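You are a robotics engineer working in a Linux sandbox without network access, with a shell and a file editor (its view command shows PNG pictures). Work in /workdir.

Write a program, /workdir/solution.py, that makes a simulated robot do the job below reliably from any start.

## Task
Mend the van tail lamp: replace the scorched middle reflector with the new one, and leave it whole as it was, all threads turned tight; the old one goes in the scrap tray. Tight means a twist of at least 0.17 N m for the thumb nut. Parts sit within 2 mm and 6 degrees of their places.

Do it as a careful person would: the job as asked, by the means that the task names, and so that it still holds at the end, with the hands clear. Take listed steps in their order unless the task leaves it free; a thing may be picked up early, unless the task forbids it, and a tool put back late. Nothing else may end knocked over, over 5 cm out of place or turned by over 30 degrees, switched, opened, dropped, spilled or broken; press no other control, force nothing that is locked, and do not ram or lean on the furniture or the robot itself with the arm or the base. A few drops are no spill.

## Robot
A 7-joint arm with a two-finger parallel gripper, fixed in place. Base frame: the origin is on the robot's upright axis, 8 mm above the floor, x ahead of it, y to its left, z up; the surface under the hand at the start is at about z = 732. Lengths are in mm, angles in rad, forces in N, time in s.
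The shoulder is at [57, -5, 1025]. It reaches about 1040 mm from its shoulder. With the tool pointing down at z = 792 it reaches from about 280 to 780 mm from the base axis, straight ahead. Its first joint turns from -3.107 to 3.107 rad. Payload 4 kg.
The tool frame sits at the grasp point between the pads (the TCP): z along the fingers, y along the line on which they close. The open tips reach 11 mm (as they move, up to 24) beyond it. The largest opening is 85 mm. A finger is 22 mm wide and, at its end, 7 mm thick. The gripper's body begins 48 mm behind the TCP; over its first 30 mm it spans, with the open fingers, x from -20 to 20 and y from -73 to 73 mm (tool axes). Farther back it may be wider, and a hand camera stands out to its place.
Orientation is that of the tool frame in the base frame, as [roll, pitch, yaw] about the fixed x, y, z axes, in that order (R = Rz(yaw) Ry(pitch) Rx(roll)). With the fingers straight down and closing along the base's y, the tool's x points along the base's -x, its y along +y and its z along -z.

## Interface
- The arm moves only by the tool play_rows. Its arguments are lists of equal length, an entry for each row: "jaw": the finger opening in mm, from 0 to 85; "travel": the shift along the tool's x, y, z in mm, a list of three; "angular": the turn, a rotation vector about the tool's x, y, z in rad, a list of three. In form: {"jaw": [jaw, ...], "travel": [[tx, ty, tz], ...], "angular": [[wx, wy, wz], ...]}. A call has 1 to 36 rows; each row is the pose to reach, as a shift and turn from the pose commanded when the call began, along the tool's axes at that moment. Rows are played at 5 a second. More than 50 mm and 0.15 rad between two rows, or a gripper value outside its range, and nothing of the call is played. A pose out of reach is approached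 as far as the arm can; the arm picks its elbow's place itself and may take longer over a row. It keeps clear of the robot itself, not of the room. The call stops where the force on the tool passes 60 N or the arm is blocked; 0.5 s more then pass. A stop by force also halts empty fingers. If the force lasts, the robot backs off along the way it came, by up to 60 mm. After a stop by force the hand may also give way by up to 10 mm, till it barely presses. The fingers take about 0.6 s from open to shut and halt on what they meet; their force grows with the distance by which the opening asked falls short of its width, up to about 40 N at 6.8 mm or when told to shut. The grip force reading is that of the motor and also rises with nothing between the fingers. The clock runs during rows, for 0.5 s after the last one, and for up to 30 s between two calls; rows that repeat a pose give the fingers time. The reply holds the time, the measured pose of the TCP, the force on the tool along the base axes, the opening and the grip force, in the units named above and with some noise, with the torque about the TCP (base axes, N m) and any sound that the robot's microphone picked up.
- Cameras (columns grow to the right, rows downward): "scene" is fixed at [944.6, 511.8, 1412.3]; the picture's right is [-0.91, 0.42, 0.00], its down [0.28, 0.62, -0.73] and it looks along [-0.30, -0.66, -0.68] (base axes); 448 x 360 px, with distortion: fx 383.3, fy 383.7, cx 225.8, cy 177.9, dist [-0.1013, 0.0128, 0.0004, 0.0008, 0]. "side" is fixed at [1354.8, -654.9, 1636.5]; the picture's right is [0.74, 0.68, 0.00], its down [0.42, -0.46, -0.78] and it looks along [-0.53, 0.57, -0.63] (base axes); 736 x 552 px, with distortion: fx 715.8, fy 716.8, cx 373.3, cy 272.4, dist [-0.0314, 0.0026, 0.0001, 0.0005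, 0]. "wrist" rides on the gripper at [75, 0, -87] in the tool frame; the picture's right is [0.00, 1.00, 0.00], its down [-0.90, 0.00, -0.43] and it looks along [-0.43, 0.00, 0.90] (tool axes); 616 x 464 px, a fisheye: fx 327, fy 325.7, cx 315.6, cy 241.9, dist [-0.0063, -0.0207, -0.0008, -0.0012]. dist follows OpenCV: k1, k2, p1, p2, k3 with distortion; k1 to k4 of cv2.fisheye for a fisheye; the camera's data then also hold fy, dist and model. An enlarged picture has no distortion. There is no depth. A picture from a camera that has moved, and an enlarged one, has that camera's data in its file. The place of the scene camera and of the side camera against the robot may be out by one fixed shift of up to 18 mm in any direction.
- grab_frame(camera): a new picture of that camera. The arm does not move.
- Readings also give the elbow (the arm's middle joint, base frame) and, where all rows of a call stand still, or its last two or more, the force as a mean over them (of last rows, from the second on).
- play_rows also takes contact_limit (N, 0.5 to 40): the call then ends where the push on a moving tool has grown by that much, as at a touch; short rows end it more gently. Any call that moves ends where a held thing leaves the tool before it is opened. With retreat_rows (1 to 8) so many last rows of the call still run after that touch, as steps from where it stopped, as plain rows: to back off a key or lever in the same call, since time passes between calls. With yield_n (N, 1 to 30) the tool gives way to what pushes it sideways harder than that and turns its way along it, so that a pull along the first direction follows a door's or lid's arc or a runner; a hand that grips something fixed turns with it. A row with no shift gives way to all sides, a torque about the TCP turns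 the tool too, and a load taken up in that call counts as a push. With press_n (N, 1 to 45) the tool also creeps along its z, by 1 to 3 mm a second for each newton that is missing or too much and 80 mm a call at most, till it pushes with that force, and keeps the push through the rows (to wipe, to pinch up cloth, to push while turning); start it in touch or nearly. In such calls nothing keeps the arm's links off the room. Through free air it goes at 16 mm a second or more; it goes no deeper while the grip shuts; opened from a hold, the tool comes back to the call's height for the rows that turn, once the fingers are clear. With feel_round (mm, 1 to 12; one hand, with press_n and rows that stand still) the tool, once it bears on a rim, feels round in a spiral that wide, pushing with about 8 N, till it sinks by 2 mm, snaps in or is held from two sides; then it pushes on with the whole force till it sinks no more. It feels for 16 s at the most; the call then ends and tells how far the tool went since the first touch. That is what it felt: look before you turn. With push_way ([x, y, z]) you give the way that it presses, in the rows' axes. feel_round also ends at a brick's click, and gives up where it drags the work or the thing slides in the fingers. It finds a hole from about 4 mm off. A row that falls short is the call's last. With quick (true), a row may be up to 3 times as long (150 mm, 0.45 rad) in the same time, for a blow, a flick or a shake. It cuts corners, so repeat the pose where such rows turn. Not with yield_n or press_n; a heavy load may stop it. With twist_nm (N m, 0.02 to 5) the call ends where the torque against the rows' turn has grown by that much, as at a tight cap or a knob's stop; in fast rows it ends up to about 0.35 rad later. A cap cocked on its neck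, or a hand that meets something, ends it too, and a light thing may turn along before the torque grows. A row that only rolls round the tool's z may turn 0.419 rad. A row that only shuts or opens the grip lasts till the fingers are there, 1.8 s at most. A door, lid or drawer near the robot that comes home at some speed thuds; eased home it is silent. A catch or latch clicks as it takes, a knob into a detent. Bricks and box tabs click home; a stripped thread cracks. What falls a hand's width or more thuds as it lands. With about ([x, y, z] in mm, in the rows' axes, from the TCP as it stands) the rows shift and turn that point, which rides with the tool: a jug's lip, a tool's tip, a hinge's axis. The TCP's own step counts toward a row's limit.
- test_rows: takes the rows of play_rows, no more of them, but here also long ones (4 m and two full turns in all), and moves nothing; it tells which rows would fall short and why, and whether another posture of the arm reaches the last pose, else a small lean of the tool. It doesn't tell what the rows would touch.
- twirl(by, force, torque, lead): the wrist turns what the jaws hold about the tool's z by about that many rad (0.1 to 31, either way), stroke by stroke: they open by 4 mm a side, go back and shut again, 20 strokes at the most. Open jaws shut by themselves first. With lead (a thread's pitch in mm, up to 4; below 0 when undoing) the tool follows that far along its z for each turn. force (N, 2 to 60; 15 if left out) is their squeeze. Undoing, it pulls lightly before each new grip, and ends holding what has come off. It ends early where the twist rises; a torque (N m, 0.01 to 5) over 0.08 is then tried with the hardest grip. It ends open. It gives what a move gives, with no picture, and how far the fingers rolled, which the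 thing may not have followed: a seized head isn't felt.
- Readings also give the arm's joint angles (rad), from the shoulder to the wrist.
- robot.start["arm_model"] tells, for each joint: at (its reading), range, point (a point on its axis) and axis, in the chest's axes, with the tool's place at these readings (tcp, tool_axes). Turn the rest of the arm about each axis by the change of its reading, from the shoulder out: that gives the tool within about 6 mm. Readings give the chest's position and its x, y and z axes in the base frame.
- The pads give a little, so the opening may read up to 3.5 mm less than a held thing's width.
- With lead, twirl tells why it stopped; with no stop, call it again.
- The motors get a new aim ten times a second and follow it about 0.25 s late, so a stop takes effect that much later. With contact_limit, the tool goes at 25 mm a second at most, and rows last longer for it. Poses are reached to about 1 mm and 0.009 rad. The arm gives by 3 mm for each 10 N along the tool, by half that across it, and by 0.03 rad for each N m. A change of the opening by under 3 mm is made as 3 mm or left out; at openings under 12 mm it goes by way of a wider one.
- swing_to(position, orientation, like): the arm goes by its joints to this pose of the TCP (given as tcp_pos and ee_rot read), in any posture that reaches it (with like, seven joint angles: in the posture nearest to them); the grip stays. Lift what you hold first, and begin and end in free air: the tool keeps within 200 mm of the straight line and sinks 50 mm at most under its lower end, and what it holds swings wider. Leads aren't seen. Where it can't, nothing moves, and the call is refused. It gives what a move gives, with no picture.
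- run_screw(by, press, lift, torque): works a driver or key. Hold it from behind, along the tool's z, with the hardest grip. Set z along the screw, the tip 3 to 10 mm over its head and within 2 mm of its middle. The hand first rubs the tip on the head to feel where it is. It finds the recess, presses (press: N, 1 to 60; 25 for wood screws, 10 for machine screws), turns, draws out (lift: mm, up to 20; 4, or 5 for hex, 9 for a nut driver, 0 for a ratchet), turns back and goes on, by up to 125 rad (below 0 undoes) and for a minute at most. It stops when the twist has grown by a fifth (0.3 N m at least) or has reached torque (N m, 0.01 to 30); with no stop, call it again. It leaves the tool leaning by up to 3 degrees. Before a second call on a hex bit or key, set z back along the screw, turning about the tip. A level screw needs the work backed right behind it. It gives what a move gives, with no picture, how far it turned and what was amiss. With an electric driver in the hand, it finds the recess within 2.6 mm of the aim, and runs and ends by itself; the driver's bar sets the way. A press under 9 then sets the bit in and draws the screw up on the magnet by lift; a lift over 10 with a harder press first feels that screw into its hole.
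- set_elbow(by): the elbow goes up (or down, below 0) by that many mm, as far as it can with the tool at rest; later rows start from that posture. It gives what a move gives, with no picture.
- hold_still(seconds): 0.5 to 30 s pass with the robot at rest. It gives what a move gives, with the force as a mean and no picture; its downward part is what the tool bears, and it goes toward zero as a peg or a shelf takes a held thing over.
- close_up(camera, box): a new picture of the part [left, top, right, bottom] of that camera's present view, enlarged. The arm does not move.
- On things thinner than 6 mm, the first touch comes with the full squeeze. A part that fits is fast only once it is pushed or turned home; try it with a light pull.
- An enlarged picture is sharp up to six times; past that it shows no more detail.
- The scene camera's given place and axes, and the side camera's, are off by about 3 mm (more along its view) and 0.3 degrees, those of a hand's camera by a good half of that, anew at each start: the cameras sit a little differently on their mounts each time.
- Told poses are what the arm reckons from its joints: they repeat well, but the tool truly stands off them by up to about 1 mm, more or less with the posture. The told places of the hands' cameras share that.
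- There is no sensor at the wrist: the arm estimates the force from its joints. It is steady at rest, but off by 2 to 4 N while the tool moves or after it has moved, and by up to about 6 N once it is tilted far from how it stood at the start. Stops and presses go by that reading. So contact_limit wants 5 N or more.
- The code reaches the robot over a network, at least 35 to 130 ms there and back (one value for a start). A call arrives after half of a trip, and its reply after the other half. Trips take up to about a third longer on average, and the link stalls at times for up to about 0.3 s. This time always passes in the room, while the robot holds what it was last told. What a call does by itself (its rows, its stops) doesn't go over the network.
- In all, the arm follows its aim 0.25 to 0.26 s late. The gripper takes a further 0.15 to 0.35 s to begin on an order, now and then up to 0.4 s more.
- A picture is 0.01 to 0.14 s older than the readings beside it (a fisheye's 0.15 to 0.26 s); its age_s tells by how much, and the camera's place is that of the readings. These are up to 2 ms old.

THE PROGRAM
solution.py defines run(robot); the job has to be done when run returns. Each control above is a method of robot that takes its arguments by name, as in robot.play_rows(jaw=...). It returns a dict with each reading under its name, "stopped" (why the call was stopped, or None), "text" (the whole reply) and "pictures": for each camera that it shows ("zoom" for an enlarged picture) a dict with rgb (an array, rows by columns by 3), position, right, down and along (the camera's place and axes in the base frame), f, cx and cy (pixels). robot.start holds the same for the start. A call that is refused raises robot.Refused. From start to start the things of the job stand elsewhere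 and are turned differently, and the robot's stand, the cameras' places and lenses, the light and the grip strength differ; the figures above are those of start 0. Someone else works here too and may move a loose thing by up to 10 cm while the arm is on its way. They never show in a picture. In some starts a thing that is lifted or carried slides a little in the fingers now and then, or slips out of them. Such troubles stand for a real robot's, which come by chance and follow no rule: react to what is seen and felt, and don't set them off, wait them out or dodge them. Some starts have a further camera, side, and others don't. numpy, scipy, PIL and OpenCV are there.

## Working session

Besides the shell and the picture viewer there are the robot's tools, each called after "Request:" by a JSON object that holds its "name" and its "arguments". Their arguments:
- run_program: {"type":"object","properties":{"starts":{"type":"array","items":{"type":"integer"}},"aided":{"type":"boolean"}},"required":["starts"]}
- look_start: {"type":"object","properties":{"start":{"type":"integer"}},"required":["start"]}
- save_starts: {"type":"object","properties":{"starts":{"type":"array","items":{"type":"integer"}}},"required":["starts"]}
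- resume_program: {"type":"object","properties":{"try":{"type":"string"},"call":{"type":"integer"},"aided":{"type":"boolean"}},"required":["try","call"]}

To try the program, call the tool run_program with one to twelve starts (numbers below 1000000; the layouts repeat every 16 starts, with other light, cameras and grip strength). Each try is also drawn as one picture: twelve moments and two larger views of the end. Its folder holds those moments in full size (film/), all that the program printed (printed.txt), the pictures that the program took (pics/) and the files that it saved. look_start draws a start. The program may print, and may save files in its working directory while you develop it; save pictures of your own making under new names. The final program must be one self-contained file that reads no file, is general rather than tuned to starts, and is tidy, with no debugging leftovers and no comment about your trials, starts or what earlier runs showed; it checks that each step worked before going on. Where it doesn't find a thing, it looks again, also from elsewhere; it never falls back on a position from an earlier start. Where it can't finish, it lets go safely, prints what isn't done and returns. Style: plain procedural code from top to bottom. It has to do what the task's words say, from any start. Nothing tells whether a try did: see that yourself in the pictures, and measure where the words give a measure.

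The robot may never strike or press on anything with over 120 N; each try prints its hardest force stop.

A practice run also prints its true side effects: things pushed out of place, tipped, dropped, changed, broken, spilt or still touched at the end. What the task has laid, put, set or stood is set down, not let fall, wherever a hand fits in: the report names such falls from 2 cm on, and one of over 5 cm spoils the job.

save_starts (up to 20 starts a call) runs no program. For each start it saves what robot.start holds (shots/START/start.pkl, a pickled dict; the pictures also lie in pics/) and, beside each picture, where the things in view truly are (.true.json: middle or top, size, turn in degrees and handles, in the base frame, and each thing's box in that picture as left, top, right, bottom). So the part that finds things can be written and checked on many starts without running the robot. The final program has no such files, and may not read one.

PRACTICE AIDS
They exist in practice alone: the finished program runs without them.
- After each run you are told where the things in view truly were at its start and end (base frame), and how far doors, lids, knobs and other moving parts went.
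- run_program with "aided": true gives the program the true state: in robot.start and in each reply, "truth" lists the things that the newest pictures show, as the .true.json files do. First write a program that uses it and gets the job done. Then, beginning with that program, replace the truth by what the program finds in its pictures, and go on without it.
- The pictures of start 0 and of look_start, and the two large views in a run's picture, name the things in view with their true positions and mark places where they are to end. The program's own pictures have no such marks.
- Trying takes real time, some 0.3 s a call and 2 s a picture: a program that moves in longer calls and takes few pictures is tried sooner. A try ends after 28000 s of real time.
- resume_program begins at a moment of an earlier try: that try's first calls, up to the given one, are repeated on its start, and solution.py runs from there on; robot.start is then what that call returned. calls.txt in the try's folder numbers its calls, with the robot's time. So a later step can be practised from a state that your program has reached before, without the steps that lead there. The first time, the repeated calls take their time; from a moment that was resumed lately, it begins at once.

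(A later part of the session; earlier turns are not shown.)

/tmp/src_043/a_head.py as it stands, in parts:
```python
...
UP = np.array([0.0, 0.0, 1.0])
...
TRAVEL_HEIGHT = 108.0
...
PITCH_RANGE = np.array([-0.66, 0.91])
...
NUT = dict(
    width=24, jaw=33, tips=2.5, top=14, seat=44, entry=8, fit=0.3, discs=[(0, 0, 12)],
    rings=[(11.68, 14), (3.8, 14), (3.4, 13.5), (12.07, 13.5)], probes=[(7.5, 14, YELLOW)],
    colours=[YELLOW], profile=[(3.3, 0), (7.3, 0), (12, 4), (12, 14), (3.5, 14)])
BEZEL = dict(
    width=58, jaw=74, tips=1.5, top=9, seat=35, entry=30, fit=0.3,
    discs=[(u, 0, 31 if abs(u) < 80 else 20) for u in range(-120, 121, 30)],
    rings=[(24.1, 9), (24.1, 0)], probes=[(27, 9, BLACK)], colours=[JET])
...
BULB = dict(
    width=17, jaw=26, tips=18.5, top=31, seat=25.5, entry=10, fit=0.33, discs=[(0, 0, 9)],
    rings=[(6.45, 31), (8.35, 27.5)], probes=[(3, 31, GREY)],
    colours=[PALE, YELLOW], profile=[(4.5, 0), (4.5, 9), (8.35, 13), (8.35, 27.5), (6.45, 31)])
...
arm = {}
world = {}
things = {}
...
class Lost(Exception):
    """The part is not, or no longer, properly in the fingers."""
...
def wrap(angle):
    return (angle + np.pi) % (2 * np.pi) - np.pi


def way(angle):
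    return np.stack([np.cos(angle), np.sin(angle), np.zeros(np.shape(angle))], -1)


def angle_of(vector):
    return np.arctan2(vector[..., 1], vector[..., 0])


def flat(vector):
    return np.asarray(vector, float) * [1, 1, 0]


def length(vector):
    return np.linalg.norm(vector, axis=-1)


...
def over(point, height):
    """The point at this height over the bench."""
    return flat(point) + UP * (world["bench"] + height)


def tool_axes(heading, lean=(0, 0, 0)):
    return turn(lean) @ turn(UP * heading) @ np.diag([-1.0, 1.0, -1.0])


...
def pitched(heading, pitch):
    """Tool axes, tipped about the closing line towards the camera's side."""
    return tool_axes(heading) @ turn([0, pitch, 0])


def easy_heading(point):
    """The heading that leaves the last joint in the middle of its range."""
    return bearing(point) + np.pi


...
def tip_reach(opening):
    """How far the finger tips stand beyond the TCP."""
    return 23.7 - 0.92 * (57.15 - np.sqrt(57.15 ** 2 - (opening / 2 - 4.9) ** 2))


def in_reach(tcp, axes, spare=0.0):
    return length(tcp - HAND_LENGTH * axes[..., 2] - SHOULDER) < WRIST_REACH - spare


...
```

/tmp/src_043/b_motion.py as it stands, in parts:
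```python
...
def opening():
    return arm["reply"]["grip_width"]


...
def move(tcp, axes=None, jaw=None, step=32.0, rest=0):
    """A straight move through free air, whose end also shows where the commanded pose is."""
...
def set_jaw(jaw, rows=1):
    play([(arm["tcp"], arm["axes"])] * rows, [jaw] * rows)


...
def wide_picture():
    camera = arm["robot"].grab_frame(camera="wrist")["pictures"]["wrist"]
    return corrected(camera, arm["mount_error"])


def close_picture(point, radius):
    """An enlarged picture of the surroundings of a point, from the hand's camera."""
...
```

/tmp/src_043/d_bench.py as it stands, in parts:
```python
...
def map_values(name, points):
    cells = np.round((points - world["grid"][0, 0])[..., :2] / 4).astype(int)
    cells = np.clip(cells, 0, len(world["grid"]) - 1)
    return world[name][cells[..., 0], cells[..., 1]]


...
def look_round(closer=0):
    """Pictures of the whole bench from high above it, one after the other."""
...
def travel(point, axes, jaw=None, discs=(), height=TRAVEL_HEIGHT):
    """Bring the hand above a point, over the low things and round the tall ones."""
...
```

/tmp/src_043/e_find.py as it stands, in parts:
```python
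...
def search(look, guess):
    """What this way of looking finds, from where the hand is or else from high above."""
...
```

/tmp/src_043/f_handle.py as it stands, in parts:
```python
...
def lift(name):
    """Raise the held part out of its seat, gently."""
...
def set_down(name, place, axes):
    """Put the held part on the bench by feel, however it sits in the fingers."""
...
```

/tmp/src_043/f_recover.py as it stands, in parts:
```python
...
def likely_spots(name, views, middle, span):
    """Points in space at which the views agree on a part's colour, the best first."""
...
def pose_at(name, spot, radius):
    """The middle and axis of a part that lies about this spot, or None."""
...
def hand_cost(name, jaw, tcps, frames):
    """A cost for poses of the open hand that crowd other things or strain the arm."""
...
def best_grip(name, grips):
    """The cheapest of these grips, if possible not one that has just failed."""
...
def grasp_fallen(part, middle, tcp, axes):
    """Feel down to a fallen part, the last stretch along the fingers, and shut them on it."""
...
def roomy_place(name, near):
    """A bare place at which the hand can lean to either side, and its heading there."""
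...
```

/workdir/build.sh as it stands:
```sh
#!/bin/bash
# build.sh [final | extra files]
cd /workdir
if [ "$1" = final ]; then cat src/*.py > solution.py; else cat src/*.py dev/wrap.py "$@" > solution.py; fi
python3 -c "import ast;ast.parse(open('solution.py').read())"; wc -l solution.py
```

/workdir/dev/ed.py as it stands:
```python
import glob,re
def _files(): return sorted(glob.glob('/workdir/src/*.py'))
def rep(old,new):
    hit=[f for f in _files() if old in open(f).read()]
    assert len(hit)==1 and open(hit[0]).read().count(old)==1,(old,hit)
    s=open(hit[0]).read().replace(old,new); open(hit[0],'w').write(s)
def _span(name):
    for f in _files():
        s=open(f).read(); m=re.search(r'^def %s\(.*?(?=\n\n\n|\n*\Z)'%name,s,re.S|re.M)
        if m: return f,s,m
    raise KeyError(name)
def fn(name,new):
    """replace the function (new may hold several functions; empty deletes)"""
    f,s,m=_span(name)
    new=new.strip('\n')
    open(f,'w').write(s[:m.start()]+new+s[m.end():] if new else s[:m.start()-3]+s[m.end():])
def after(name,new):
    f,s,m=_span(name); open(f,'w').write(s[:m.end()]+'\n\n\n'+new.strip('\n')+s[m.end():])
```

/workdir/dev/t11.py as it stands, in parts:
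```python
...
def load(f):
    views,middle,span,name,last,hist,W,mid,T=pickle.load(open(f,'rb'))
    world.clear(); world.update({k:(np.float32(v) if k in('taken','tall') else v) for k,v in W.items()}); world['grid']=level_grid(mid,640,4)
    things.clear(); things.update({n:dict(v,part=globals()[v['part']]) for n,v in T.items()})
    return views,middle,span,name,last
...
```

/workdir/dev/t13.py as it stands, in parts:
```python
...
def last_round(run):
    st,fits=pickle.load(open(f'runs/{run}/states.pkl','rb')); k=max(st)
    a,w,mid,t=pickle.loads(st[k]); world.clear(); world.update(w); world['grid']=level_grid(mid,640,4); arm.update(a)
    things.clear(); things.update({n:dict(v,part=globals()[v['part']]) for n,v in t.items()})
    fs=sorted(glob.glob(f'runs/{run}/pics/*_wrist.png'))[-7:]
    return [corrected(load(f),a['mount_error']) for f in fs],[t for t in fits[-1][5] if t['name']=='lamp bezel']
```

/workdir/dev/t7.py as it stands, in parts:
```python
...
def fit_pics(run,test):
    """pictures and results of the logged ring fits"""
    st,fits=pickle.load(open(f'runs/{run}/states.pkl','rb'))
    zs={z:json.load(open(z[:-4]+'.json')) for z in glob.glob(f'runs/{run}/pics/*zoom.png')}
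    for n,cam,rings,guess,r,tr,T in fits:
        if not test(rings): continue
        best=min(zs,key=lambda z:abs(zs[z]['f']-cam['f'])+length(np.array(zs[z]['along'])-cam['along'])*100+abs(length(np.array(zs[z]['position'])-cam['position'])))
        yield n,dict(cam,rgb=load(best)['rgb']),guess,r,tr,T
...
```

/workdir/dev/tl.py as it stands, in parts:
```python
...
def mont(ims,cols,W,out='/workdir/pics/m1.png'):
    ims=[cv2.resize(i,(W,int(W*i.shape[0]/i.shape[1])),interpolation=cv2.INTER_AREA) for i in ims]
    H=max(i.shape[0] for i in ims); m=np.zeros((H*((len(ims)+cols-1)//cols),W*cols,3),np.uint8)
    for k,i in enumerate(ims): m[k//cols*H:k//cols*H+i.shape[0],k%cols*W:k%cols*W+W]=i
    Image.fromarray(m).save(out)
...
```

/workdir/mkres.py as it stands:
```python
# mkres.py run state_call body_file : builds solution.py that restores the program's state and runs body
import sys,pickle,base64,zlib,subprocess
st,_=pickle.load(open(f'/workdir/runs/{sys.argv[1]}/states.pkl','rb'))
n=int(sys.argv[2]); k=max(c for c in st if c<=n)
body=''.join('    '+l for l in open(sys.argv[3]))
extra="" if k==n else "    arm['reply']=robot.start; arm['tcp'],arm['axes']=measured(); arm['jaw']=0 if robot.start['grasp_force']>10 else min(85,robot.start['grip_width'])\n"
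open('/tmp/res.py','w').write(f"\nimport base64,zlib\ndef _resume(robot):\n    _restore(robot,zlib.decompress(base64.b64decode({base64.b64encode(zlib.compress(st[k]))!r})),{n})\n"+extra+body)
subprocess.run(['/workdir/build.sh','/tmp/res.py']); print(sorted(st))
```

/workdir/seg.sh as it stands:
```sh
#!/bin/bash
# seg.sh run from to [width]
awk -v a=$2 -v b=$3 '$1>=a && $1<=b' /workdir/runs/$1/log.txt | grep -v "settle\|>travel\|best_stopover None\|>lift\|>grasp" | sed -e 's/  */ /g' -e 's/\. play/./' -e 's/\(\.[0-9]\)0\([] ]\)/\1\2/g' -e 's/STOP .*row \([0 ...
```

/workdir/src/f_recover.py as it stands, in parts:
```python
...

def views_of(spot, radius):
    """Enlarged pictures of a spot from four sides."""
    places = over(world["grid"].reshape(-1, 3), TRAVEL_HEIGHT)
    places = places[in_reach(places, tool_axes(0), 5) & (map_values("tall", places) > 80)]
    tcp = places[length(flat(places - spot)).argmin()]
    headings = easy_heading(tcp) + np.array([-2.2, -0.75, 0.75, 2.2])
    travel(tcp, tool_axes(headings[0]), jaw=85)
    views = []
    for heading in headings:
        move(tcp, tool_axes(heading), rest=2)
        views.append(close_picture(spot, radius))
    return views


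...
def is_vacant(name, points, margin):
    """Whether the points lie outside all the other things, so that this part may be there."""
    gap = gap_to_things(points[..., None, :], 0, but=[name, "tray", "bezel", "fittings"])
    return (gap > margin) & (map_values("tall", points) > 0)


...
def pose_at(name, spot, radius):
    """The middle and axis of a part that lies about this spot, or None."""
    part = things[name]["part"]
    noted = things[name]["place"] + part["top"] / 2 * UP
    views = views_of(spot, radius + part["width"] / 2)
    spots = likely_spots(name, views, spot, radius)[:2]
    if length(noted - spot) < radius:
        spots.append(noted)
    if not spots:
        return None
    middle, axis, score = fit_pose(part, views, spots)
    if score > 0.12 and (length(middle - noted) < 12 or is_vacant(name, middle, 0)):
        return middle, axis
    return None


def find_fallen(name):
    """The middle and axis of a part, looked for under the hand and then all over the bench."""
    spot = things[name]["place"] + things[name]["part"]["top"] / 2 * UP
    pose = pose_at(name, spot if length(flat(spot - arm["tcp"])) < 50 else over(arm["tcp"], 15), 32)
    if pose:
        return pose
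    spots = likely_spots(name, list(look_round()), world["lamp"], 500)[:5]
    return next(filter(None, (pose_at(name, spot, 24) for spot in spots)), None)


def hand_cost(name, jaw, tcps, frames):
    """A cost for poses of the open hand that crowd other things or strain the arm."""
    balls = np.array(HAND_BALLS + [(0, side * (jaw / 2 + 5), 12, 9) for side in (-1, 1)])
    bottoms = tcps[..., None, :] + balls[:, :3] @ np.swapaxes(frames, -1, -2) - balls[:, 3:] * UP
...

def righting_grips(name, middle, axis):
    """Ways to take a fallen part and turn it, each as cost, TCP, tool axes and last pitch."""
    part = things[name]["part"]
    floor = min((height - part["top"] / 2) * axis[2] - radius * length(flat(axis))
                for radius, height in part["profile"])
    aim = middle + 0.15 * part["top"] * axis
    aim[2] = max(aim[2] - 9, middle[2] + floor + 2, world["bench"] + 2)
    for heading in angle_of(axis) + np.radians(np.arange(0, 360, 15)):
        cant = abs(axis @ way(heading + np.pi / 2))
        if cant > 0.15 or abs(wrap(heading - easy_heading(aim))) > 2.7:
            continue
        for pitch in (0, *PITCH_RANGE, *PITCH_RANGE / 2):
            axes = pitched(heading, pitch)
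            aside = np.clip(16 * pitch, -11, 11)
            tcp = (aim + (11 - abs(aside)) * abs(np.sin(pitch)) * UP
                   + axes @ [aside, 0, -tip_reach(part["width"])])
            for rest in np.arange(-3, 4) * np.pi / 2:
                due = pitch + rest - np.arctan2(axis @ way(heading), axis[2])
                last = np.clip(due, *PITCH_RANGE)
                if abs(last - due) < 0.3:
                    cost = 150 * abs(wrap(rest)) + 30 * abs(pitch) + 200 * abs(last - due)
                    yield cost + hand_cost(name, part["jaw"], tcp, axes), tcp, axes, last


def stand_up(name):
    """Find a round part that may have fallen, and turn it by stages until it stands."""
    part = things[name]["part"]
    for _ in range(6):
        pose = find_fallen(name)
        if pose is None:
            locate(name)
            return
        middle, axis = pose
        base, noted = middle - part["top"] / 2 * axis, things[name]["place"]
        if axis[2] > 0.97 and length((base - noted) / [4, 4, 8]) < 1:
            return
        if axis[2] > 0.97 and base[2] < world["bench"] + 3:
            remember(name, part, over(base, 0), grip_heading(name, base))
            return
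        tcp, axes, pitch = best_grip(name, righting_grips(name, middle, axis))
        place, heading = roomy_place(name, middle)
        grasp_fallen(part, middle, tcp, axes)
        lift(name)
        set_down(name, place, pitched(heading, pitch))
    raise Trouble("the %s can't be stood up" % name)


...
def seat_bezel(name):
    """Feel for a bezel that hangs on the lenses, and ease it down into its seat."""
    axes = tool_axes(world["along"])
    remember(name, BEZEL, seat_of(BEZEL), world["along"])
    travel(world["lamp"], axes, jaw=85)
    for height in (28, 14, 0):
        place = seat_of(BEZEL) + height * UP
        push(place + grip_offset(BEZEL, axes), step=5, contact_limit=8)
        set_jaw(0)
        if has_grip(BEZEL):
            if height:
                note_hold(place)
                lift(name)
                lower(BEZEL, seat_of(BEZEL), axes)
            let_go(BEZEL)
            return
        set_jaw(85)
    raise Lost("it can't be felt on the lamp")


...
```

```bash
cd /workdir && awk '/persist take_bulb_out/{p=1} p' runs/044_start5018/log.txt | grep -E "=spots|=fit|!|>pose_at|TRUTH (bulb|spray|amber)|best_grip \[|set_down|search" | sed -E "s/ +/ /g; s/\.0+\b//g; s/'//g" | cut -c1-160 | head -32; echo;  awk '/persist put_bulb_in/{p=1} p' runs/044_start5022/log.txt | grep -E "=fit|!|TRUTH (bulb|spray)|best_grip \[|set_down|search" | sed -E "s/ +/ /g; s/\.0+\b//g; s/'//g" | cut -c1-160 | head -32
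```

```text
 270 542 TRUTH bulb (747 -59 40) yaw 90 tilt 0
 276 551 TRUTH bulb (748 -59 46) yaw 90 tilt 2
 284 561 TRUTH bulb (748 -59 63) yaw 92 tilt 0
 285 562 TRUTH bulb (749 -61 73) yaw 92 tilt 0
 286 563 TRUTH bulb (740 -31 40) yaw -81 tilt 90
 286 563 !INJECT bulb
 287 564 >pose_at bulb (748.6 -59.2 41) 32
 296 579 =spots [(756.6 -59.2 78) (736.6 -31.2 48) (780.6 -91.2 66)] [((740 -31 40), 90)]
 296 579 =fit (740.4 -31.4 40.2) tilt 86.85 score 0.14
 296 579 <best_grip [(735.8 -32.1 57.4) h-2.971/0 0.06]
 300 591 !stand_up Lost(the fingers are 0 mm apart)
 302 593 >pose_at bulb (748.6 -59.2 41) 32
 312 609 =spots [(756.6 -59.2 78) (780.6 -91.2 66)] [((740 -32 40), 90)]
 312 609 =fit (747.8 -59.5 25.9) tilt 159.84 score 0.08
 327 636 =spots [(595.7 -407 6) (435.7 -347 6) (735.7 -35 48) (371.7 441 72)] [((740 -32 40), 90)]
 327 636 >pose_at bulb (595.7 -407 6) 24
 338 658 =spots [(591.7 -407 6) (591.7 -383 72) (571.7 -423 66)] [((740 -32 40), 90)]
 338 658 =fit (589 -414.6 0.8) tilt 111.21 score 0.03
 338 658 >pose_at bulb (435.7 -347 6) 24
 348 680 =spots [(431.7 -351 6) (431.7 -323 72) (411.7 -351 72) (459.7 -347 78)] [((740 -32 40), 90)]
 348 680 =fit (436.1 -349.3 -0.9) tilt 90.26 score 0.04
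 348 680 >pose_at bulb (735.7 -35 48) 24
 358 701 =spots [(739.7 -31 48)] [((740 -32 40), 90)]
 358 701 =fit (740.3 -32.2 40.3) tilt 87.73 score 0.14
 358 701 <best_grip [(735.7 -32.9 57.5) h-3/0 0.04]
 362 712 !stand_up Lost(the fingers are 0 mm apart)
 364 714 >pose_at bulb (748.6 -59.2 41) 32
 373 729 =spots [(756.6 -55.2 78) (780.6 -91.2 66)] [((740 -32 40), 90)]
 373 729 =fit (747.9 -61.2 20) tilt 160.98 score 0.08
 388 757 =spots [(595.7 -407 6) (431.7 -347 6) (735.7 -35 48) (367.7 441 36)] [((740 -32 40), 90)]
 388 757 >pose_at bulb (595.7 -407 6) 24
 399 779 =spots [(591.7 -407 6) (595.7 -383 78) (571.7 -423 66)] [((740 -32 40), 90)]

 415 783 TRUTH bulb (728 -362 43) yaw 178 tilt 1
 416 784 TRUTH bulb (727 -365 51) yaw 178 tilt 1
 417 785 TRUTH bulb (707 -320 8) yaw -46 tilt 90
 417 785 !INJECT bulb
 428 802 =fit (705.8 -325.4 20.1) tilt 32.95 score 0.06
 454 851 =fit (707.1 -320.4 9.1) tilt 88.01 score 0.24
 454 851 <best_grip [(707.7 -319.8 28.7) h-2.357/0.455 0.42]
 458 863 !stand_up Lost(the fingers are 0 mm apart)
 459 865 TRUTH bulb (704 -316 8) yaw -46 tilt 90
 470 884 =fit (730.6 -362.2 20.6) tilt 20.65 score 0.04
 497 933 =fit (703.7 -316.3 8.6) tilt 93.48 score 0.22
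 497 933 <best_grip [(698.6 -321.3 25.2) h-2.363/0.910 0.91]
 506 950 TRUTH bulb holder (738 -382 7) yaw -91 tilt 0
 508 953 !stand_up Lost(the fingers are 0 mm apart)
 525 978 =fit (704 -316.1 8.3) tilt 90.89 score 0.21
 525 978 <best_grip [(704.6 -315.6 28) h-2.356/0.455 0.47]
 529 990 !stand_up Lost(the fingers are 0 mm apart)
 541 1010 =fit (704.1 -316.2 8.4) tilt 93.57 score 0.21
 541 1010 <best_grip [(699 -321.3 25.2) h-2.357/0.910 0.91]
 550 1028 TRUTH bulb holder (745 -380 7) yaw -93 tilt 0
 552 1031 TRUTH bulb (709 -317 8) yaw -45 tilt 90
 552 1031 !stand_up Lost(the fingers are 0 mm apart)
 565 1053 =fit (707 -316.9 9.6) tilt 98.79 score 0.22
 565 1053 <best_grip [(707.6 -316.4 28) h-2.364/0.455 0.61]
 570 1068 TRUTH bulb (708 -315 29) yaw -45 tilt 90
 570 1068 >set_down bulb (575.1 -432.6 0) h-2.269/0.608
 571 1069 TRUTH bulb (708 -316 81) yaw -45 tilt 90
 572 1071 TRUTH bulb (568 -441 84) yaw -15 tilt 116
 574 1073 TRUTH bulb (573 -435 82) yaw -27 tilt 102
 575 1074 TRUTH bulb (579 -429 83) yaw -48 tilt 81
 577 1081 TRUTH bulb (578 -428 8) yaw -48 tilt 81
 578 1082 TRUTH bulb (579 -427 8) yaw -39 tilt 90
```

```bash
cd /workdir && cat runs/0{19,22,24,33,43,44}*/printed.txt | grep -E "slipped|askew" | sort | uniq -c; cat > dev/maps.py <<'EOF'
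import sys,pickle,glob,numpy as np,cv2
tiles=[]
for d in sorted(sum((glob.glob('/workdir/runs/'+g) for g in sys.argv[1:]),[])):
    st,_=pickle.load(open(d+'/states.pkl','rb'))
    a,w,mid,t=pickle.loads(st[min(st)])
    im=np.full(w['tall'].shape+(3,),255,np.uint8); im[w['taken']<=0]=(160,160,160); im[w['tall']<=0]=(40,40,40)
    import re
    seen=set()
    for l in open(d+'/log.txt'):
        m=re.search(r'TRUTH (spray can|parts box|leaflet|[a-z ]+?) \(([-0-9.]+) ([-0-9.]+) ([-0-9.]+)',l)
        if m and m[1] not in seen and not re.search('lamp|nut|reflector|bulb|tray',m[1]):
            seen.add(m[1]); p=(np.array([float(m[2]),float(m[3])])-mid[:2])/4+160
            cv2.circle(im,(int(p[1]),int(p[0])),8,(0,0,255),1); cv2.putText(im,m[1][:7],(int(p[1])-20,int(p[0])-10),0,0.35,(255,100,0))
    cv2.putText(im,d[-4:],(5,15),0,0.5,(0,160,0),2); tiles.append(np.pad(im,((2,2),(2,2),(0,0))))
while len(tiles)%4: tiles.append(0*tiles[0])
cv2.imwrite('/tmp/maps.png',np.vstack([np.hstack(tiles[i:i+4]) for i in range(0,len(tiles),4)]))
EOF
python3 dev/maps.py '043*' '044*501[6-9]'
```

```text
      8 The bezel has to be taken again: it slipped out of the fingers.
      1 The bulb has to be taken again: it slipped out of the fingers.
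      1 The first nut has to be taken again: it slipped out of the fingers.
      1 The second nut has to be taken again: it slipped out of the fingers.
```

View /tmp/maps.png

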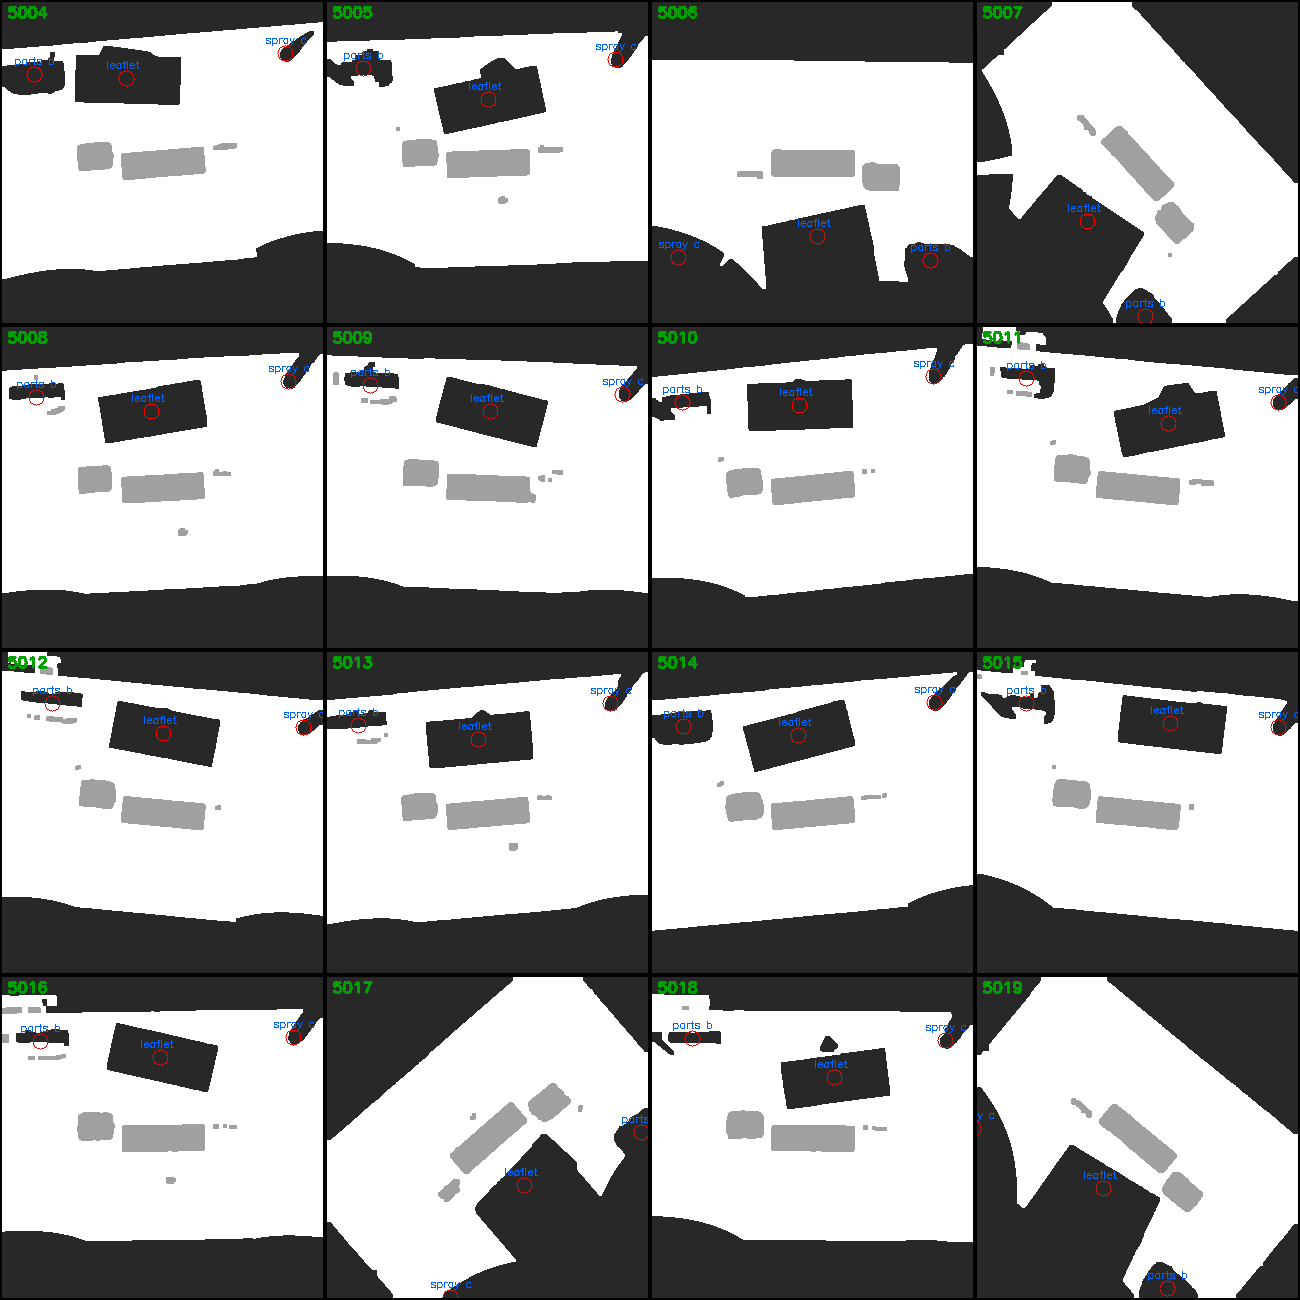

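```bash
cd /workdir; ./seg.sh 044_start5022 454 459 150; ./seg.sh 044_start5018 296 301 150; python3 - <<'EOF'
import json,glob
for s in (2,13):
    seen=set()
    for f in glob.glob(f'/workdir/shots/{s}/pics/*.true.json'):
        d=json.load(open(f)); d=d if isinstance(d,list) else d.get('things',d)
        for t in d:
            if t['name'] in('parts box','spray can') and t['name'] not in seen: seen.add(t['name']); print(s,{k:v for k,v in t.items() if k!='box'})
EOF
cat dev/clear.py; ls runs/044_start5016/*.pkl | head -30; cat dev/t7.py | head -40
```

```text
 454 851 =spots [(711.1 -316.6 12.0) (735.1 -304.6 78.0) (715.1 -340.6 78.0) (695.1 -292.6 78.0)] [('(707.0 -320.0 8.0)', 90)]
 454 851 =fit (707.1 -320.4 9.1) tilt 88.01 score 0.24
 454 851 <pose_at [(707.1 -320.4 9.1) (0.7 0.7 0.0)]
 454 851 <find_fallen [(707.1 -320.4 9.1) (0.7 0.7 0.0)]
 454 851 >best_grip bulb <generator object righting_grips at 0x7f7de9f0b6e0>
 454 851 <best_grip [(707.7 -319.8 28.7) h-2.357/0.455 0.42]
 454 851 >roomy_place bulb (707.1 -320.4 9.1)
 454 851 <roomy_place [(575.1 -432.6 0.0) 4.01]
 455 857 . 10 (700.2 -326.9 106.8) e (0.3 0.6 -1.2) h-2.361/0.456 F [2.6 0.2 0.0] Mz 0.02 w 27.6 g 0.1 j7 1.67 el455 
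 456 860 . 12 conta=8 (700.1 -327.6 51.4) e (0.1 -0.3 0.3) h-2.359/0.456 F [2.5 -1.8 -0.1] Mz 0.13 w 27.6 g 0.0 j7 1.73 el432 
 457 862 . 7 conta=8 (705.0 -324.0 40.5) e (-2.7 -4.2 11.8) h-2.358/0.454 F [3.1 -2.4 -0.6] Mz 0.15 w 27.6 g 0.1 j7 1.73 el426 STOP7 the force on the 
 458 863 . 1 (703.6 -324.1 41.3) e (-0.2 -0.5 1.1) h-2.358/0.454 F [3.04 -2.37 -0.06] Mz 0.25 w 0.0 g 43.1 j7 1.73 el428 
 458 863 !stand_up Lost('the fingers are 0 mm apart')
 458 863 >free_hand
 459 865 . 1 (703.9 -323.5 40.9) e (0.1 0.1 0.7) h-2.358/0.454 F [3.02 -2.12 0.31] Mz 0.15 w 14.0 g 0.1 j7 1.73 el427 
 459 865 TRUTH bulb (704.0 -316.0 8.0) yaw -46.0 tilt 90
 296 579 =spots [(756.6 -59.2 78.0) (736.6 -31.2 48.0) (780.6 -91.2 66.0)] [('(740.0 -31.0 40.0)', 90)]
 296 579 =fit (740.4 -31.4 40.2) tilt 86.85 score 0.14
 296 579 <pose_at [(740.4 -31.4 40.2) (-1.0 -0.2 0.1)]
 296 579 <find_fallen [(740.4 -31.4 40.2) (-1.0 -0.2 0.1)]
 296 579 >best_grip bulb <generator object righting_grips at 0x7ff8859a76e0>
 296 579 <best_grip [(735.8 -32.1 57.4) h-2.971/0.000 0.06]
 296 579 >roomy_place bulb (740.4 -31.4 40.2)
 296 579 <roomy_place [(627.7 357.0 0.0) 5.27]
 297 586 . 14 (736.1 -32.0 107.5) e (0.3 0.1 -0.5) h-2.973/0.001 F [-2.0 0.0 0.0] Mz 0.0 w 28.4 g 0.0 j7 0.18 el485 
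 298 588 . 6 conta=8 (736.2 -32.2 87.0) e (0.3 -0.1 4.6) h-2.969/0.002 F [-0.5 0.3 3.5] Mz -0.05 w 28.4 g 0.4 j7 0.18 el478 STOP6 the force on the too
 299 589 . 8 conta=8 (736.7 -32.2 86.9) e (0.9 -0.1 29.5) h-2.969/0.003 F [0.7 -0.4 3.1] Mz -0.05 w 28.4 g 0.1 j7 0.18 el478 STOP4 the force on the to
 300 591 . 1 (735.8 -31.9 86.4) e (-0.1 0.2 -0.5) h-2.969/0.003 F [-0.16 -0.21 2.37] Mz -0.08 w 0.0 g 30.6 j7 0.18 el479 
 300 591 !stand_up Lost('the fingers are 0 mm apart')
 300 591 >free_hand
 301 592 . 1 (735.9 -31.9 86.6) e (0.0 0.2 -0.3) h-2.969/0.003 F [-0.56 0.13 1.37] Mz -0.07 w 13.9 g 0.0 j7 0.18 el479 
2 {'name': 'spray can', 'centre': [281.0, 460.0, 834.0], 'size': [65.0, 65.0, 200.0], 'yaw': 96.0, 'tilt': 0, 'foot_top_z': [734.0, 934.0]}
13 {'name': 'parts box', 'centre': [369.0, -551.0, 798.0], 'size': [200.0, 120.0, 100.0], 'yaw': 92.0, 'tilt': 0, 'foot_top_z': [748.0, 848.0]}
exec(open('/workdir/dev/t7.py').read())
def talls(run):
    st,fits=pickle.load(open(f'runs/{run}/states.pkl','rb')); tr={}
    for f in fits:
        for t in f[5]:
            if 'size' in t and 'centre' in t and t['size'][2]>50 and 'lamp' not in t['name']: tr.setdefault(t['name'],t)
    return tr,fits[-1][6]
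def dist(t,T,p):
    a=np.radians(t['yaw']); c=np.array(t['centre'])-[0,0,T]; u,v=way(a),way(a+np.pi/2); s=np.array(t['size'])/2
    if t['name']=='leaflet':
        if v@c>0: v=-v
        w=unit(v*s[1]+UP*s[2]); R=np.array([u,w,np.cross(u,w)]); s=np.array([s[0],np.hypot(s[1],s[2]),2])
    else: R=np.array([u,v,UP])
    return length(np.maximum(abs((p-c)@R.T)-s,0))
def poses(run):
    out=[]
    for l in open(f'runs/{run}/log.txt'):
        m=re.match(r'\s*(\d+)\s+\d+\s+\. \w+ .*?\(([-\d.]+) ([-\d.]+) ([-\d.]+)\) e .*?h([-\d.]+)/([\d.]+).* w ([\d.]+)',l)
        if m: out.append([float(x) for x in m.groups()])
    return np.array(out)
B=np.array(HAND_BALLS+[(0,45,0,12),(0,-45,0,12)],float)
if __name__=='__main__':
  for r in sorted(glob.glob('runs/'+sys.argv[1])):
    run=os.path.basename(r); tr,T=talls(run); P=poses(run); res=[]
    for a,b in zip(P[6:-1],P[7:]):
        if max(a[5],b[5])>0.6: continue
        s=np.linspace(0,1,15)[:,None]; d=b-a; d[4]=wrap(d[4]); q=a+s*d
        F=np.array([pitched(h,p) for h,p in q[:,4:6]]); pts=q[:,None,1:4]+B[:,:3]@np.swapaxes(F,1,2)
        for t in tr.values():
            g=dist(t,T,pts)-B[:,3]; res.append((g.min(),int(b[0]),t['name'][:6],int(g.min(0).argmin())))
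    res.sort(); print(run,' '.join('%.0f@%d:%s/%d'%x for x in res[:6]))
  print({k:v['size'] for k,v in tr.items()})
runs/044_start5016/look_263.pkl
runs/044_start5016/look_290.pkl
runs/044_start5016/look_326.pkl
runs/044_start5016/look_437.pkl
runs/044_start5016/look_452.pkl
runs/044_start5016/look_463.pkl
runs/044_start5016/look_472.pkl
runs/044_start5016/look_483.pkl
runs/044_start5016/look_493.pkl
runs/044_start5016/look_503.pkl
runs/044_start5016/look_570.pkl
runs/044_start5016/look_591.pkl
runs/044_start5016/look_616.pkl
runs/044_start5016/look_631.pkl
runs/044_start5016/look_642.pkl
runs/044_start5016/look_651.pkl
runs/044_start5016/look_660.pkl
runs/044_start5016/look_676.pkl
runs/044_start5016/look_692.pkl
runs/044_start5016/states.pkl
exec(open('/workdir/dev/tl.py').read())
import os,re
def load_run(run):
    st,fits=pickle.load(open(f'runs/{run}/states.pkl','rb')); k=min(st)
    a,w,mid,t=pickle.loads(st[k]); world.clear(); world.update(w); world['grid']=level_grid(mid,640,4); arm.update(a)
    things.clear(); things.update({n:dict(v,part=globals()[v['part']]) for n,v in t.items()})
    fs=[f for f in sorted(glob.glob(f'runs/{run}/pics/*_wrist.png')) if int(os.path.basename(f).split('_')[0])<=k][-7:]
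    pics=[corrected(load(f),a['mount_error']) for f in fs]
    s=run.split('start')[1]; tr={}
    for f in glob.glob(f'shots/{s}/pics/*.true.json'):
        for t in json.load(open(f))['things']: tr[t['name']]=t
    for f in fits:
        if f[0]<=k:
            for t in f[5]: tr.setdefault(t['name'],t)
    return pics,tr
def foot(t,grid,m=0):
    o=grid-np.array(t['centre']); a=np.radians(t['yaw'])
    return (abs(o@way(a))<t['size'][0]/2+m)&(abs(o@way(a+np.pi/2))<t['size'][1]/2+m)
RUNS=[os.path.basename(r) for r in sorted(glob.glob('runs/019_*')+glob.glob('runs/022_*'))]
def fit_pics(run,test):
    """pictures and results of the logged ring fits"""
    st,fits=pickle.load(open(f'runs/{run}/states.pkl','rb'))
    zs={z:json.load(open(z[:-4]+'.json')) for z in glob.glob(f'runs/{run}/pics/*zoom.png')}
    for n,cam,rings,guess,r,tr,T in fits:
        if not test(rings): continue
        best=min(zs,key=lambda z:abs(zs[z]['f']-cam['f'])+length(np.array(zs[z]['along'])-cam['along'])*100+abs(length(np.array(zs[z]['position'])-cam['position'])))
        yield n,dict(cam,rgb=load(best)['rgb']),guess,r,tr,T
def call_pics(run):
    """call number -> picture file"""
    calls=[int(l.split()[0]) for l in open(f'runs/{run}/calls.txt') if 'grab_frame' in l or 'close_up' in l]
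    fs=sorted([f for f in glob.glob(f'runs/{run}/pics/*.png') if not os.path.basename(f).startswith('000')],key=lambda f:int(os.path.basename(f).split('_')[0]))
    return dict(zip(calls[::-1],fs[::-1]))
```

```bash
cd /workdir && cat > /tmp/e.py <<'EOF'
exec(open('/workdir/dev/ed.py').read())
fn('views_of','''
def views_of(spot, radius=None):
    """Pictures of a spot from four sides, enlarged if a radius is given."""
    places = over(world["grid"].reshape(-1, 3), TRAVEL_HEIGHT)
    places = places[in_reach(places, tool_axes(0), 5) & (map_values("tall", places) > 125)]
    tcp = places[length(flat(places - spot)).argmin()]
    headings = easy_heading(tcp) + np.array([-2.2, -0.75, 0.75, 2.2])
    travel(tcp, tool_axes(headings[0]), jaw=85)
    for heading in headings:
        move(tcp, tool_axes(heading), rest=2)
        yield close_picture(spot, radius) if radius else wide_picture()
''')
rep('''    views = views_of(spot, radius + part["width"] / 2)
''','''    views = list(views_of(spot, radius + part["width"] / 2))
''')
fn('find_fallen','''
def find_fallen(name):
    """The middle and axis of a part, looked for under the hand, round it and all over the bench."""
    spot = things[name]["place"] + things[name]["part"]["top"] / 2 * UP
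    if arm["failed_grips"] or length(flat(spot - arm["tcp"])) > 50:
        spot = over(arm["tcp"], 15)
    pose = pose_at(name, spot, 32)
    for views, span in ((views_of(spot), 140), (look_round(), 400)):
        if pose is None:
            spots = likely_spots(name, list(views), spot, span)[:4]
            pose = next(filter(None, (pose_at(name, other, 24) for other in spots)), None)
    return pose
''')
rep('''    return (gap > margin) & (map_values("tall", points) > 0)
''','''    return (gap > margin) & (map_values("tall", points) > 2 * margin)
''')
fn('righting_grips','''
def righting_grips(name, middle, axis):
    """Ways to take a fallen part and turn it, each as cost, TCP, tool axes, grip and last pitch."""
    part = things[name]["part"]
    floor = min((height - part["top"] / 2) * axis[2] - radius * length(flat(axis))
                for radius, height in part["profile"])
    aim = middle + 0.15 * part["top"] * axis
    aim[2] = max(aim[2] - 9, middle[2] + floor + 2, world["bench"] + 2)
    for heading in angle_of(axis) + np.radians(np.arange(0, 360, 15)):
        if abs(wrap(heading - easy_heading(aim))) > 2.7:
            continue
        cant = abs(axis @ way(heading + np.pi / 2))
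        if cant > 0.98:
            # Held by its ends it can't be turned, but it can be moved to where there is room.
            by_ends, axes = dict(part, width=part["top"], jaw=part["top"] + 10), tool_axes(heading)
            tcp = flat(middle) + (aim[2] + 2 + tip_reach(part["top"])) * UP
            yield 500 + hand_cost(name, by_ends["jaw"], tcp, axes), tcp, axes, by_ends, 0
        if cant > 0.15:
            continue
        for pitch in (0, *PITCH_RANGE, *PITCH_RANGE / 2):
            axes = pitched(heading, pitch)
            aside = np.clip(16 * pitch, -11, 11)
            tcp = (aim + (11 - abs(aside)) * abs(np.sin(pitch)) * UP
                   + axes @ [aside, 0, -tip_reach(part["width"])])
            for rest in np.arange(-3, 4) * np.pi / 2:
                due = pitch + rest - np.arctan2(axis @ way(heading), axis[2])
                last = np.clip(due, *PITCH_RANGE)
                if abs(last - due) < 0.3:
                    cost = 150 * abs(wrap(rest)) + 30 * abs(pitch) + 200 * abs(last - due)
                    yield cost + hand_cost(name, part["jaw"], tcp, axes), tcp, axes, part, last
''')
rep('''        tcp, axes, pitch = best_grip(name, righting_grips(name, middle, axis))
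        place, heading = roomy_place(name, middle)
        grasp_fallen(part, middle, tcp, axes)
        lift(name)
        set_down(name, place, pitched(heading, pitch))
''','''        tcp, axes, grip, pitch = best_grip(name, righting_grips(name, middle, axis))
        place, heading = roomy_place(name, middle)
        grasp_fallen(grip, middle, tcp, axes)
        lift(name)
        set_down(name, place, pitched(heading, pitch))
''')
EOF
python3 /tmp/e.py; grep -n "check_grip\|has_grip\|let_go\|shut_on" src/*.py; grep -l -E "TRUTH lamp bezel.*tilt 1[78][0-9]" runs/*/log.txt; awk '/persist put_bulb_in/{p=1} p' runs/044_start5022/log.txt | grep -E "=fit|best_grip \[" | sed -E "s/ +/ /g; s/\.0+\b//g; s/'//g" | cut -c1-160 | tail -n +12 | head -6
```

```text
src/f_handle.py:13:def has_grip(part):
src/f_handle.py:18:def check_grip(part):
src/f_handle.py:19:    if not has_grip(part):
src/f_handle.py:23:def shut_on(part):
src/f_handle.py:25:    check_grip(part)
src/f_handle.py:49:    check_grip(part)
src/f_handle.py:68:    shut_on(thing["part"])
src/f_handle.py:78:            check_grip(part)
src/f_handle.py:114:        check_grip(part)
src/f_handle.py:121:def let_go(part):
src/f_handle.py:133:    let_go(part)
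src/f_handle.py:151:    let_go(part)
src/f_recover.py:188:    shut_on(part)
src/f_recover.py:327:        if has_grip(BEZEL):
src/f_recover.py:332:            let_go(BEZEL)
src/f_recover.py:346:    let_go(part)
src/g_steps.py:30:        shut_on(NUT)
src/g_steps.py:69:        let_go(BEZEL)
src/g_steps.py:92:        shut_on(BULB)
src/g_steps.py:199:        let_go(BULB)
src/g_steps.py:227:        shut_on(NUT)
src/g_steps.py:239:    let_go(NUT)
runs/039_start3000/log.txt
 565 1053 <best_grip [(707.6 -316.4 28) h-2.364/0.455 0.61]
 592 1105 =fit (578.7 -428.2 8.5) tilt 94.06 score 0.24
 592 1105 <best_grip [(585.5 -419.9 27.4) h-2.256/0.660 0.91]
 629 1166 =fit (575.4 -432.4 13.7) tilt 1.04 score 0.39
 696 1259 =fit (452.6 -199 17.2) tilt 0.80 score 0.31
 740 1328 <best_grip [(530.3 -62.8 20.2) h1.862/0.043 BEZEL]
```

```bash
cd /workdir && cat > /tmp/e.py <<'EOF'
exec(open('/workdir/dev/ed.py').read())
fn('has_grip','''
def has_grip():
    part = arm["grip"]
    widest = max(part["width"], 2 * max(part["rings"])[0])
    return part["width"] - 4 < opening() < widest + 4
''')
fn('check_grip','''
def check_grip():
    if not has_grip():
        raise Lost("the fingers are %.0f mm apart" % opening())
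''')
fn('shut_on','''
def shut_on(part):
    arm["grip"] = part
    set_jaw(0)
    check_grip()
''')
fn('let_go','''
def let_go():
    arm["load"] = None
    set_jaw(arm["grip"]["jaw"])
    move(arm["tcp"] + 30 * UP, step=10)
''')
rep('''    travel(world["lamp"], axes, jaw=85)
    for height in (28, 14, 0):''','''    travel(world["lamp"], axes, jaw=85)
    arm["grip"] = BEZEL
    for height in (28, 14, 0):''')
for f in _files():
    s=open(f).read(); s=re.sub(r'(check_grip|has_grip|let_go)\((part|BEZEL|BULB|NUT)\)',r'\1()',s); open(f,'w').write(s)
EOF
python3 /tmp/e.py; grep -n -E "TRUTH lamp bezel.*tilt 1[78][0-9]|INJECT|RESULT" runs/039_start3000/log.txt | sed -E "s/ +/ /g" | cut -c1-120| head -24; cat dev/tl.py
```

```text
40: 364 677 !INJECT 0 4 0 [('(636.0 -10.0 17.2)', 155)]
69: 389 726 TRUTH lamp bezel (644.0 -10.0 57.2) yaw 91.00 tilt 174
73: 390 727 TRUTH lamp bezel (644.0 -10.0 88.2) yaw 91.00 tilt 173
76: 391 729 TRUTH lamp bezel (547.0 -195.0 89.2) yaw 91.00 tilt 173
78: 392 736 TRUTH lamp bezel (548.0 -196.0 9.2) yaw 91.00 tilt 174
80: 393 737 TRUTH lamp bezel (547.0 -195.0 5.2) yaw 91.00 tilt 180
92: 399 743 !RESULT [('(547.0 -195.0 5.2)', 180)]
106: 406 753 TRUTH lamp bezel (548.0 -194.0 48.2) yaw 91.00 tilt 180
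109: 407 754 TRUTH lamp bezel (548.0 -195.0 93.2) yaw 90.00 tilt 180
112: 408 757 TRUTH lamp bezel (700.0 -10.0 92.2) yaw 91.00 tilt 180
115: 409 759 !INJECT 0 14 0 [('(699.0 -11.0 57.2)', 134)]
190: 467 867 !RESULT []
201: 473 874 TRUTH lamp bezel (563.0 -179.0 6.2) yaw 91.00 tilt 180
205: 474 877 TRUTH lamp bezel (564.0 -179.0 48.2) yaw 91.00 tilt 180
208: 475 879 TRUTH lamp bezel (563.0 -179.0 94.2) yaw 91.00 tilt 180
211: 476 881 TRUTH lamp bezel (711.0 -12.0 93.2) yaw 91.00 tilt 180
214: 477 883 !INJECT 0 4 0 [('(701.0 -11.0 57.2)', 134)]
281: 529 983 TRUTH lamp bezel (556.0 -195.0 5.2) yaw 91.00 tilt 180
293: 535 990 !RESULT [('(556.0 -195.0 5.2)', 180)]
307: 542 999 TRUTH lamp bezel (556.0 -195.0 48.2) yaw 91.00 tilt 180
310: 543 1001 TRUTH lamp bezel (556.0 -195.0 93.2) yaw 91.00 tilt 180
313: 544 1003 TRUTH lamp bezel (737.0 -4.0 94.2) yaw 96.00 tilt 180
316: 545 1005 !INJECT 5 -22 0.10 [('(812.0 3.0 5.2)', 0)]
import sys,json,pickle,glob,time
from PIL import Image
EDGE_NOISE=0.008
for f in sorted(glob.glob('/workdir/src/*.py')): exec(open(f).read())
np.set_printoptions(precision=2,suppress=True,linewidth=200)
def load(f):
    d=json.load(open(f[:-4]+'.json')); d={k:(np.array(v) if isinstance(v,list) else v) for k,v in d.items()}
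    d['rgb']=np.array(Image.open(f).convert('RGB')); return d
def draw(pic,rings,place,im=None,col=(0,255,0)):
    im=np.ascontiguousarray(pic['rgb']).copy() if im is None else im
    for r,h in rings:
        for p in project(pic,np.array([place+h*UP+r*way(a) for a in np.linspace(0,2*np.pi,48)])):
            cv2.circle(im,tuple(int(v*16) for v in p),20,col,-1,cv2.LINE_AA,4)
    return im
def mont(ims,cols,W,out='/workdir/pics/m1.png'):
    ims=[cv2.resize(i,(W,int(W*i.shape[0]/i.shape[1])),interpolation=cv2.INTER_AREA) for i in ims]
    H=max(i.shape[0] for i in ims); m=np.zeros((H*((len(ims)+cols-1)//cols),W*cols,3),np.uint8)
    for k,i in enumerate(ims): m[k//cols*H:k//cols*H+i.shape[0],k%cols*W:k%cols*W+W]=i
    Image.fromarray(m).save(out)
def rz_map(pics,place,rmax,zs,step=0.1):
    """score over (z, r) for a known axis"""
    out=0
    for pic in pics:
        M=[]
        for z in zs:
            g=level_grid(place+z*UP,rmax+1,step); f=edge_field(pic,g)
            s=(g-place)[...,0]+1j*(g-place)[...,1]
            v=(f*np.exp(-2j*np.angle(s))).real; b=np.round(abs(s)/step).astype(int).ravel()
            M.append((np.bincount(b,v.ravel())/np.maximum(np.bincount(b),1))[:int(rmax/step)])
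        out=out+np.array(M)/len(pics)
    pk=(out==ndimage.maximum_filter(out,(7,5)))&(out>0.25)
    return sorted([(round(j*step,2),round(float(zs[i]),2),round(float(out[i,j]),2)) for i,j in zip(*np.where(pk)) if j*step>1],key=lambda t:-t[2])[:12]
```

```bash
cd /workdir && cat > /tmp/v.py <<'EOF'
exec(open('/workdir/dev/t7.py').read())
ims=[]
for run,k in (('039_start3000',2),('043_start5008',2)):
    for n,pic,guess,r,tr,T in list(fit_pics(run,lambda r:r[0][0]==24.1))[:k]: ims.append(pic['rgb'])
mont(ims,2,440)
EOF
python3 /tmp/v.py
```

```text
(no output)
```

View /workdir/pics/m1.png

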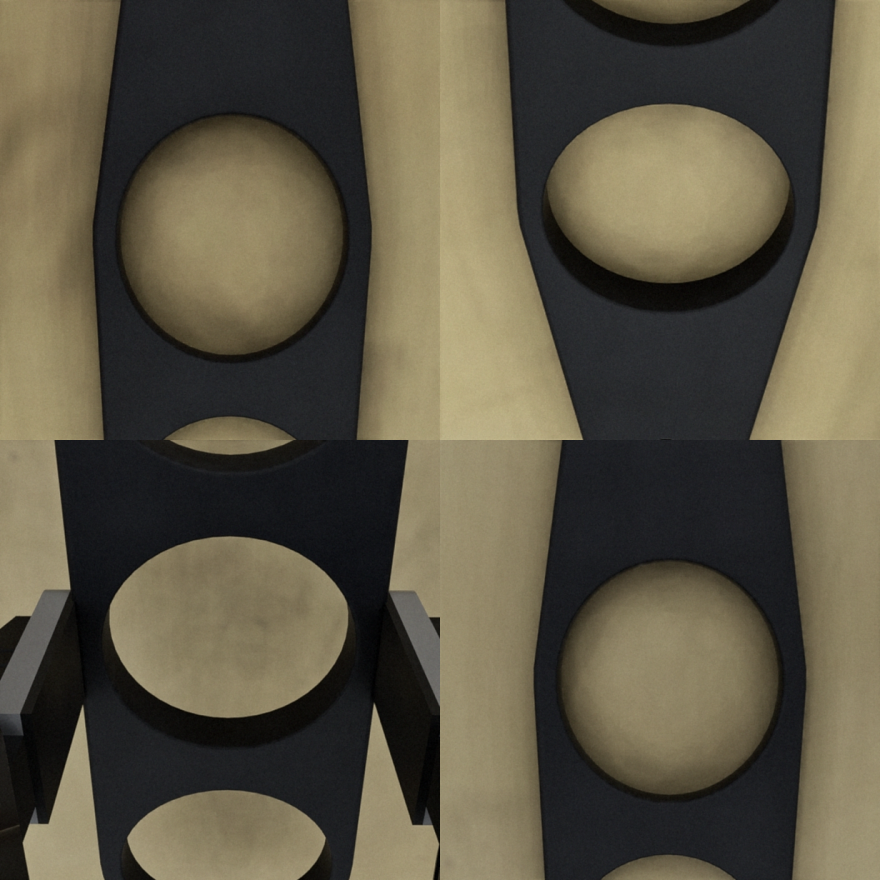

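```bash
cd /workdir && grep -h -E "TRUTH lamp bezel" runs/043_start50{08,09,10}/log.txt | grep -E " [0-9]\.[0-9]\)" | head -4; cat > /tmp/body.py <<'EOF'
th=things['bezel']; th.update(place=over([547,-195,0],0),heading=np.radians(91))
move(over(arm['tcp'],108),jaw=85)
for end in (-1,1):
    p=th['place']+end*120*way(th['heading'])
    move(over(p+40*way(0),100),tool_axes(np.pi),rest=2); close_picture(p+5*UP,40)
EOF
python3 mkres.py 033_start3000 399 /tmp/body.py
```

```text
 155   366   TRUTH lamp bezel (515.0 289.0 3.4) yaw 108.00 tilt 0
 148   341   TRUTH lamp bezel (506.0 -309.0 4.1) yaw 88.00 tilt 0
 148   340   TRUTH lamp bezel (524.0 214.0 4.6) yaw 111.00 tilt 0
1938 solution.py
[36, 83, 129, 147, 165, 183, 219, 240, 288, 318, 336, 353]
```

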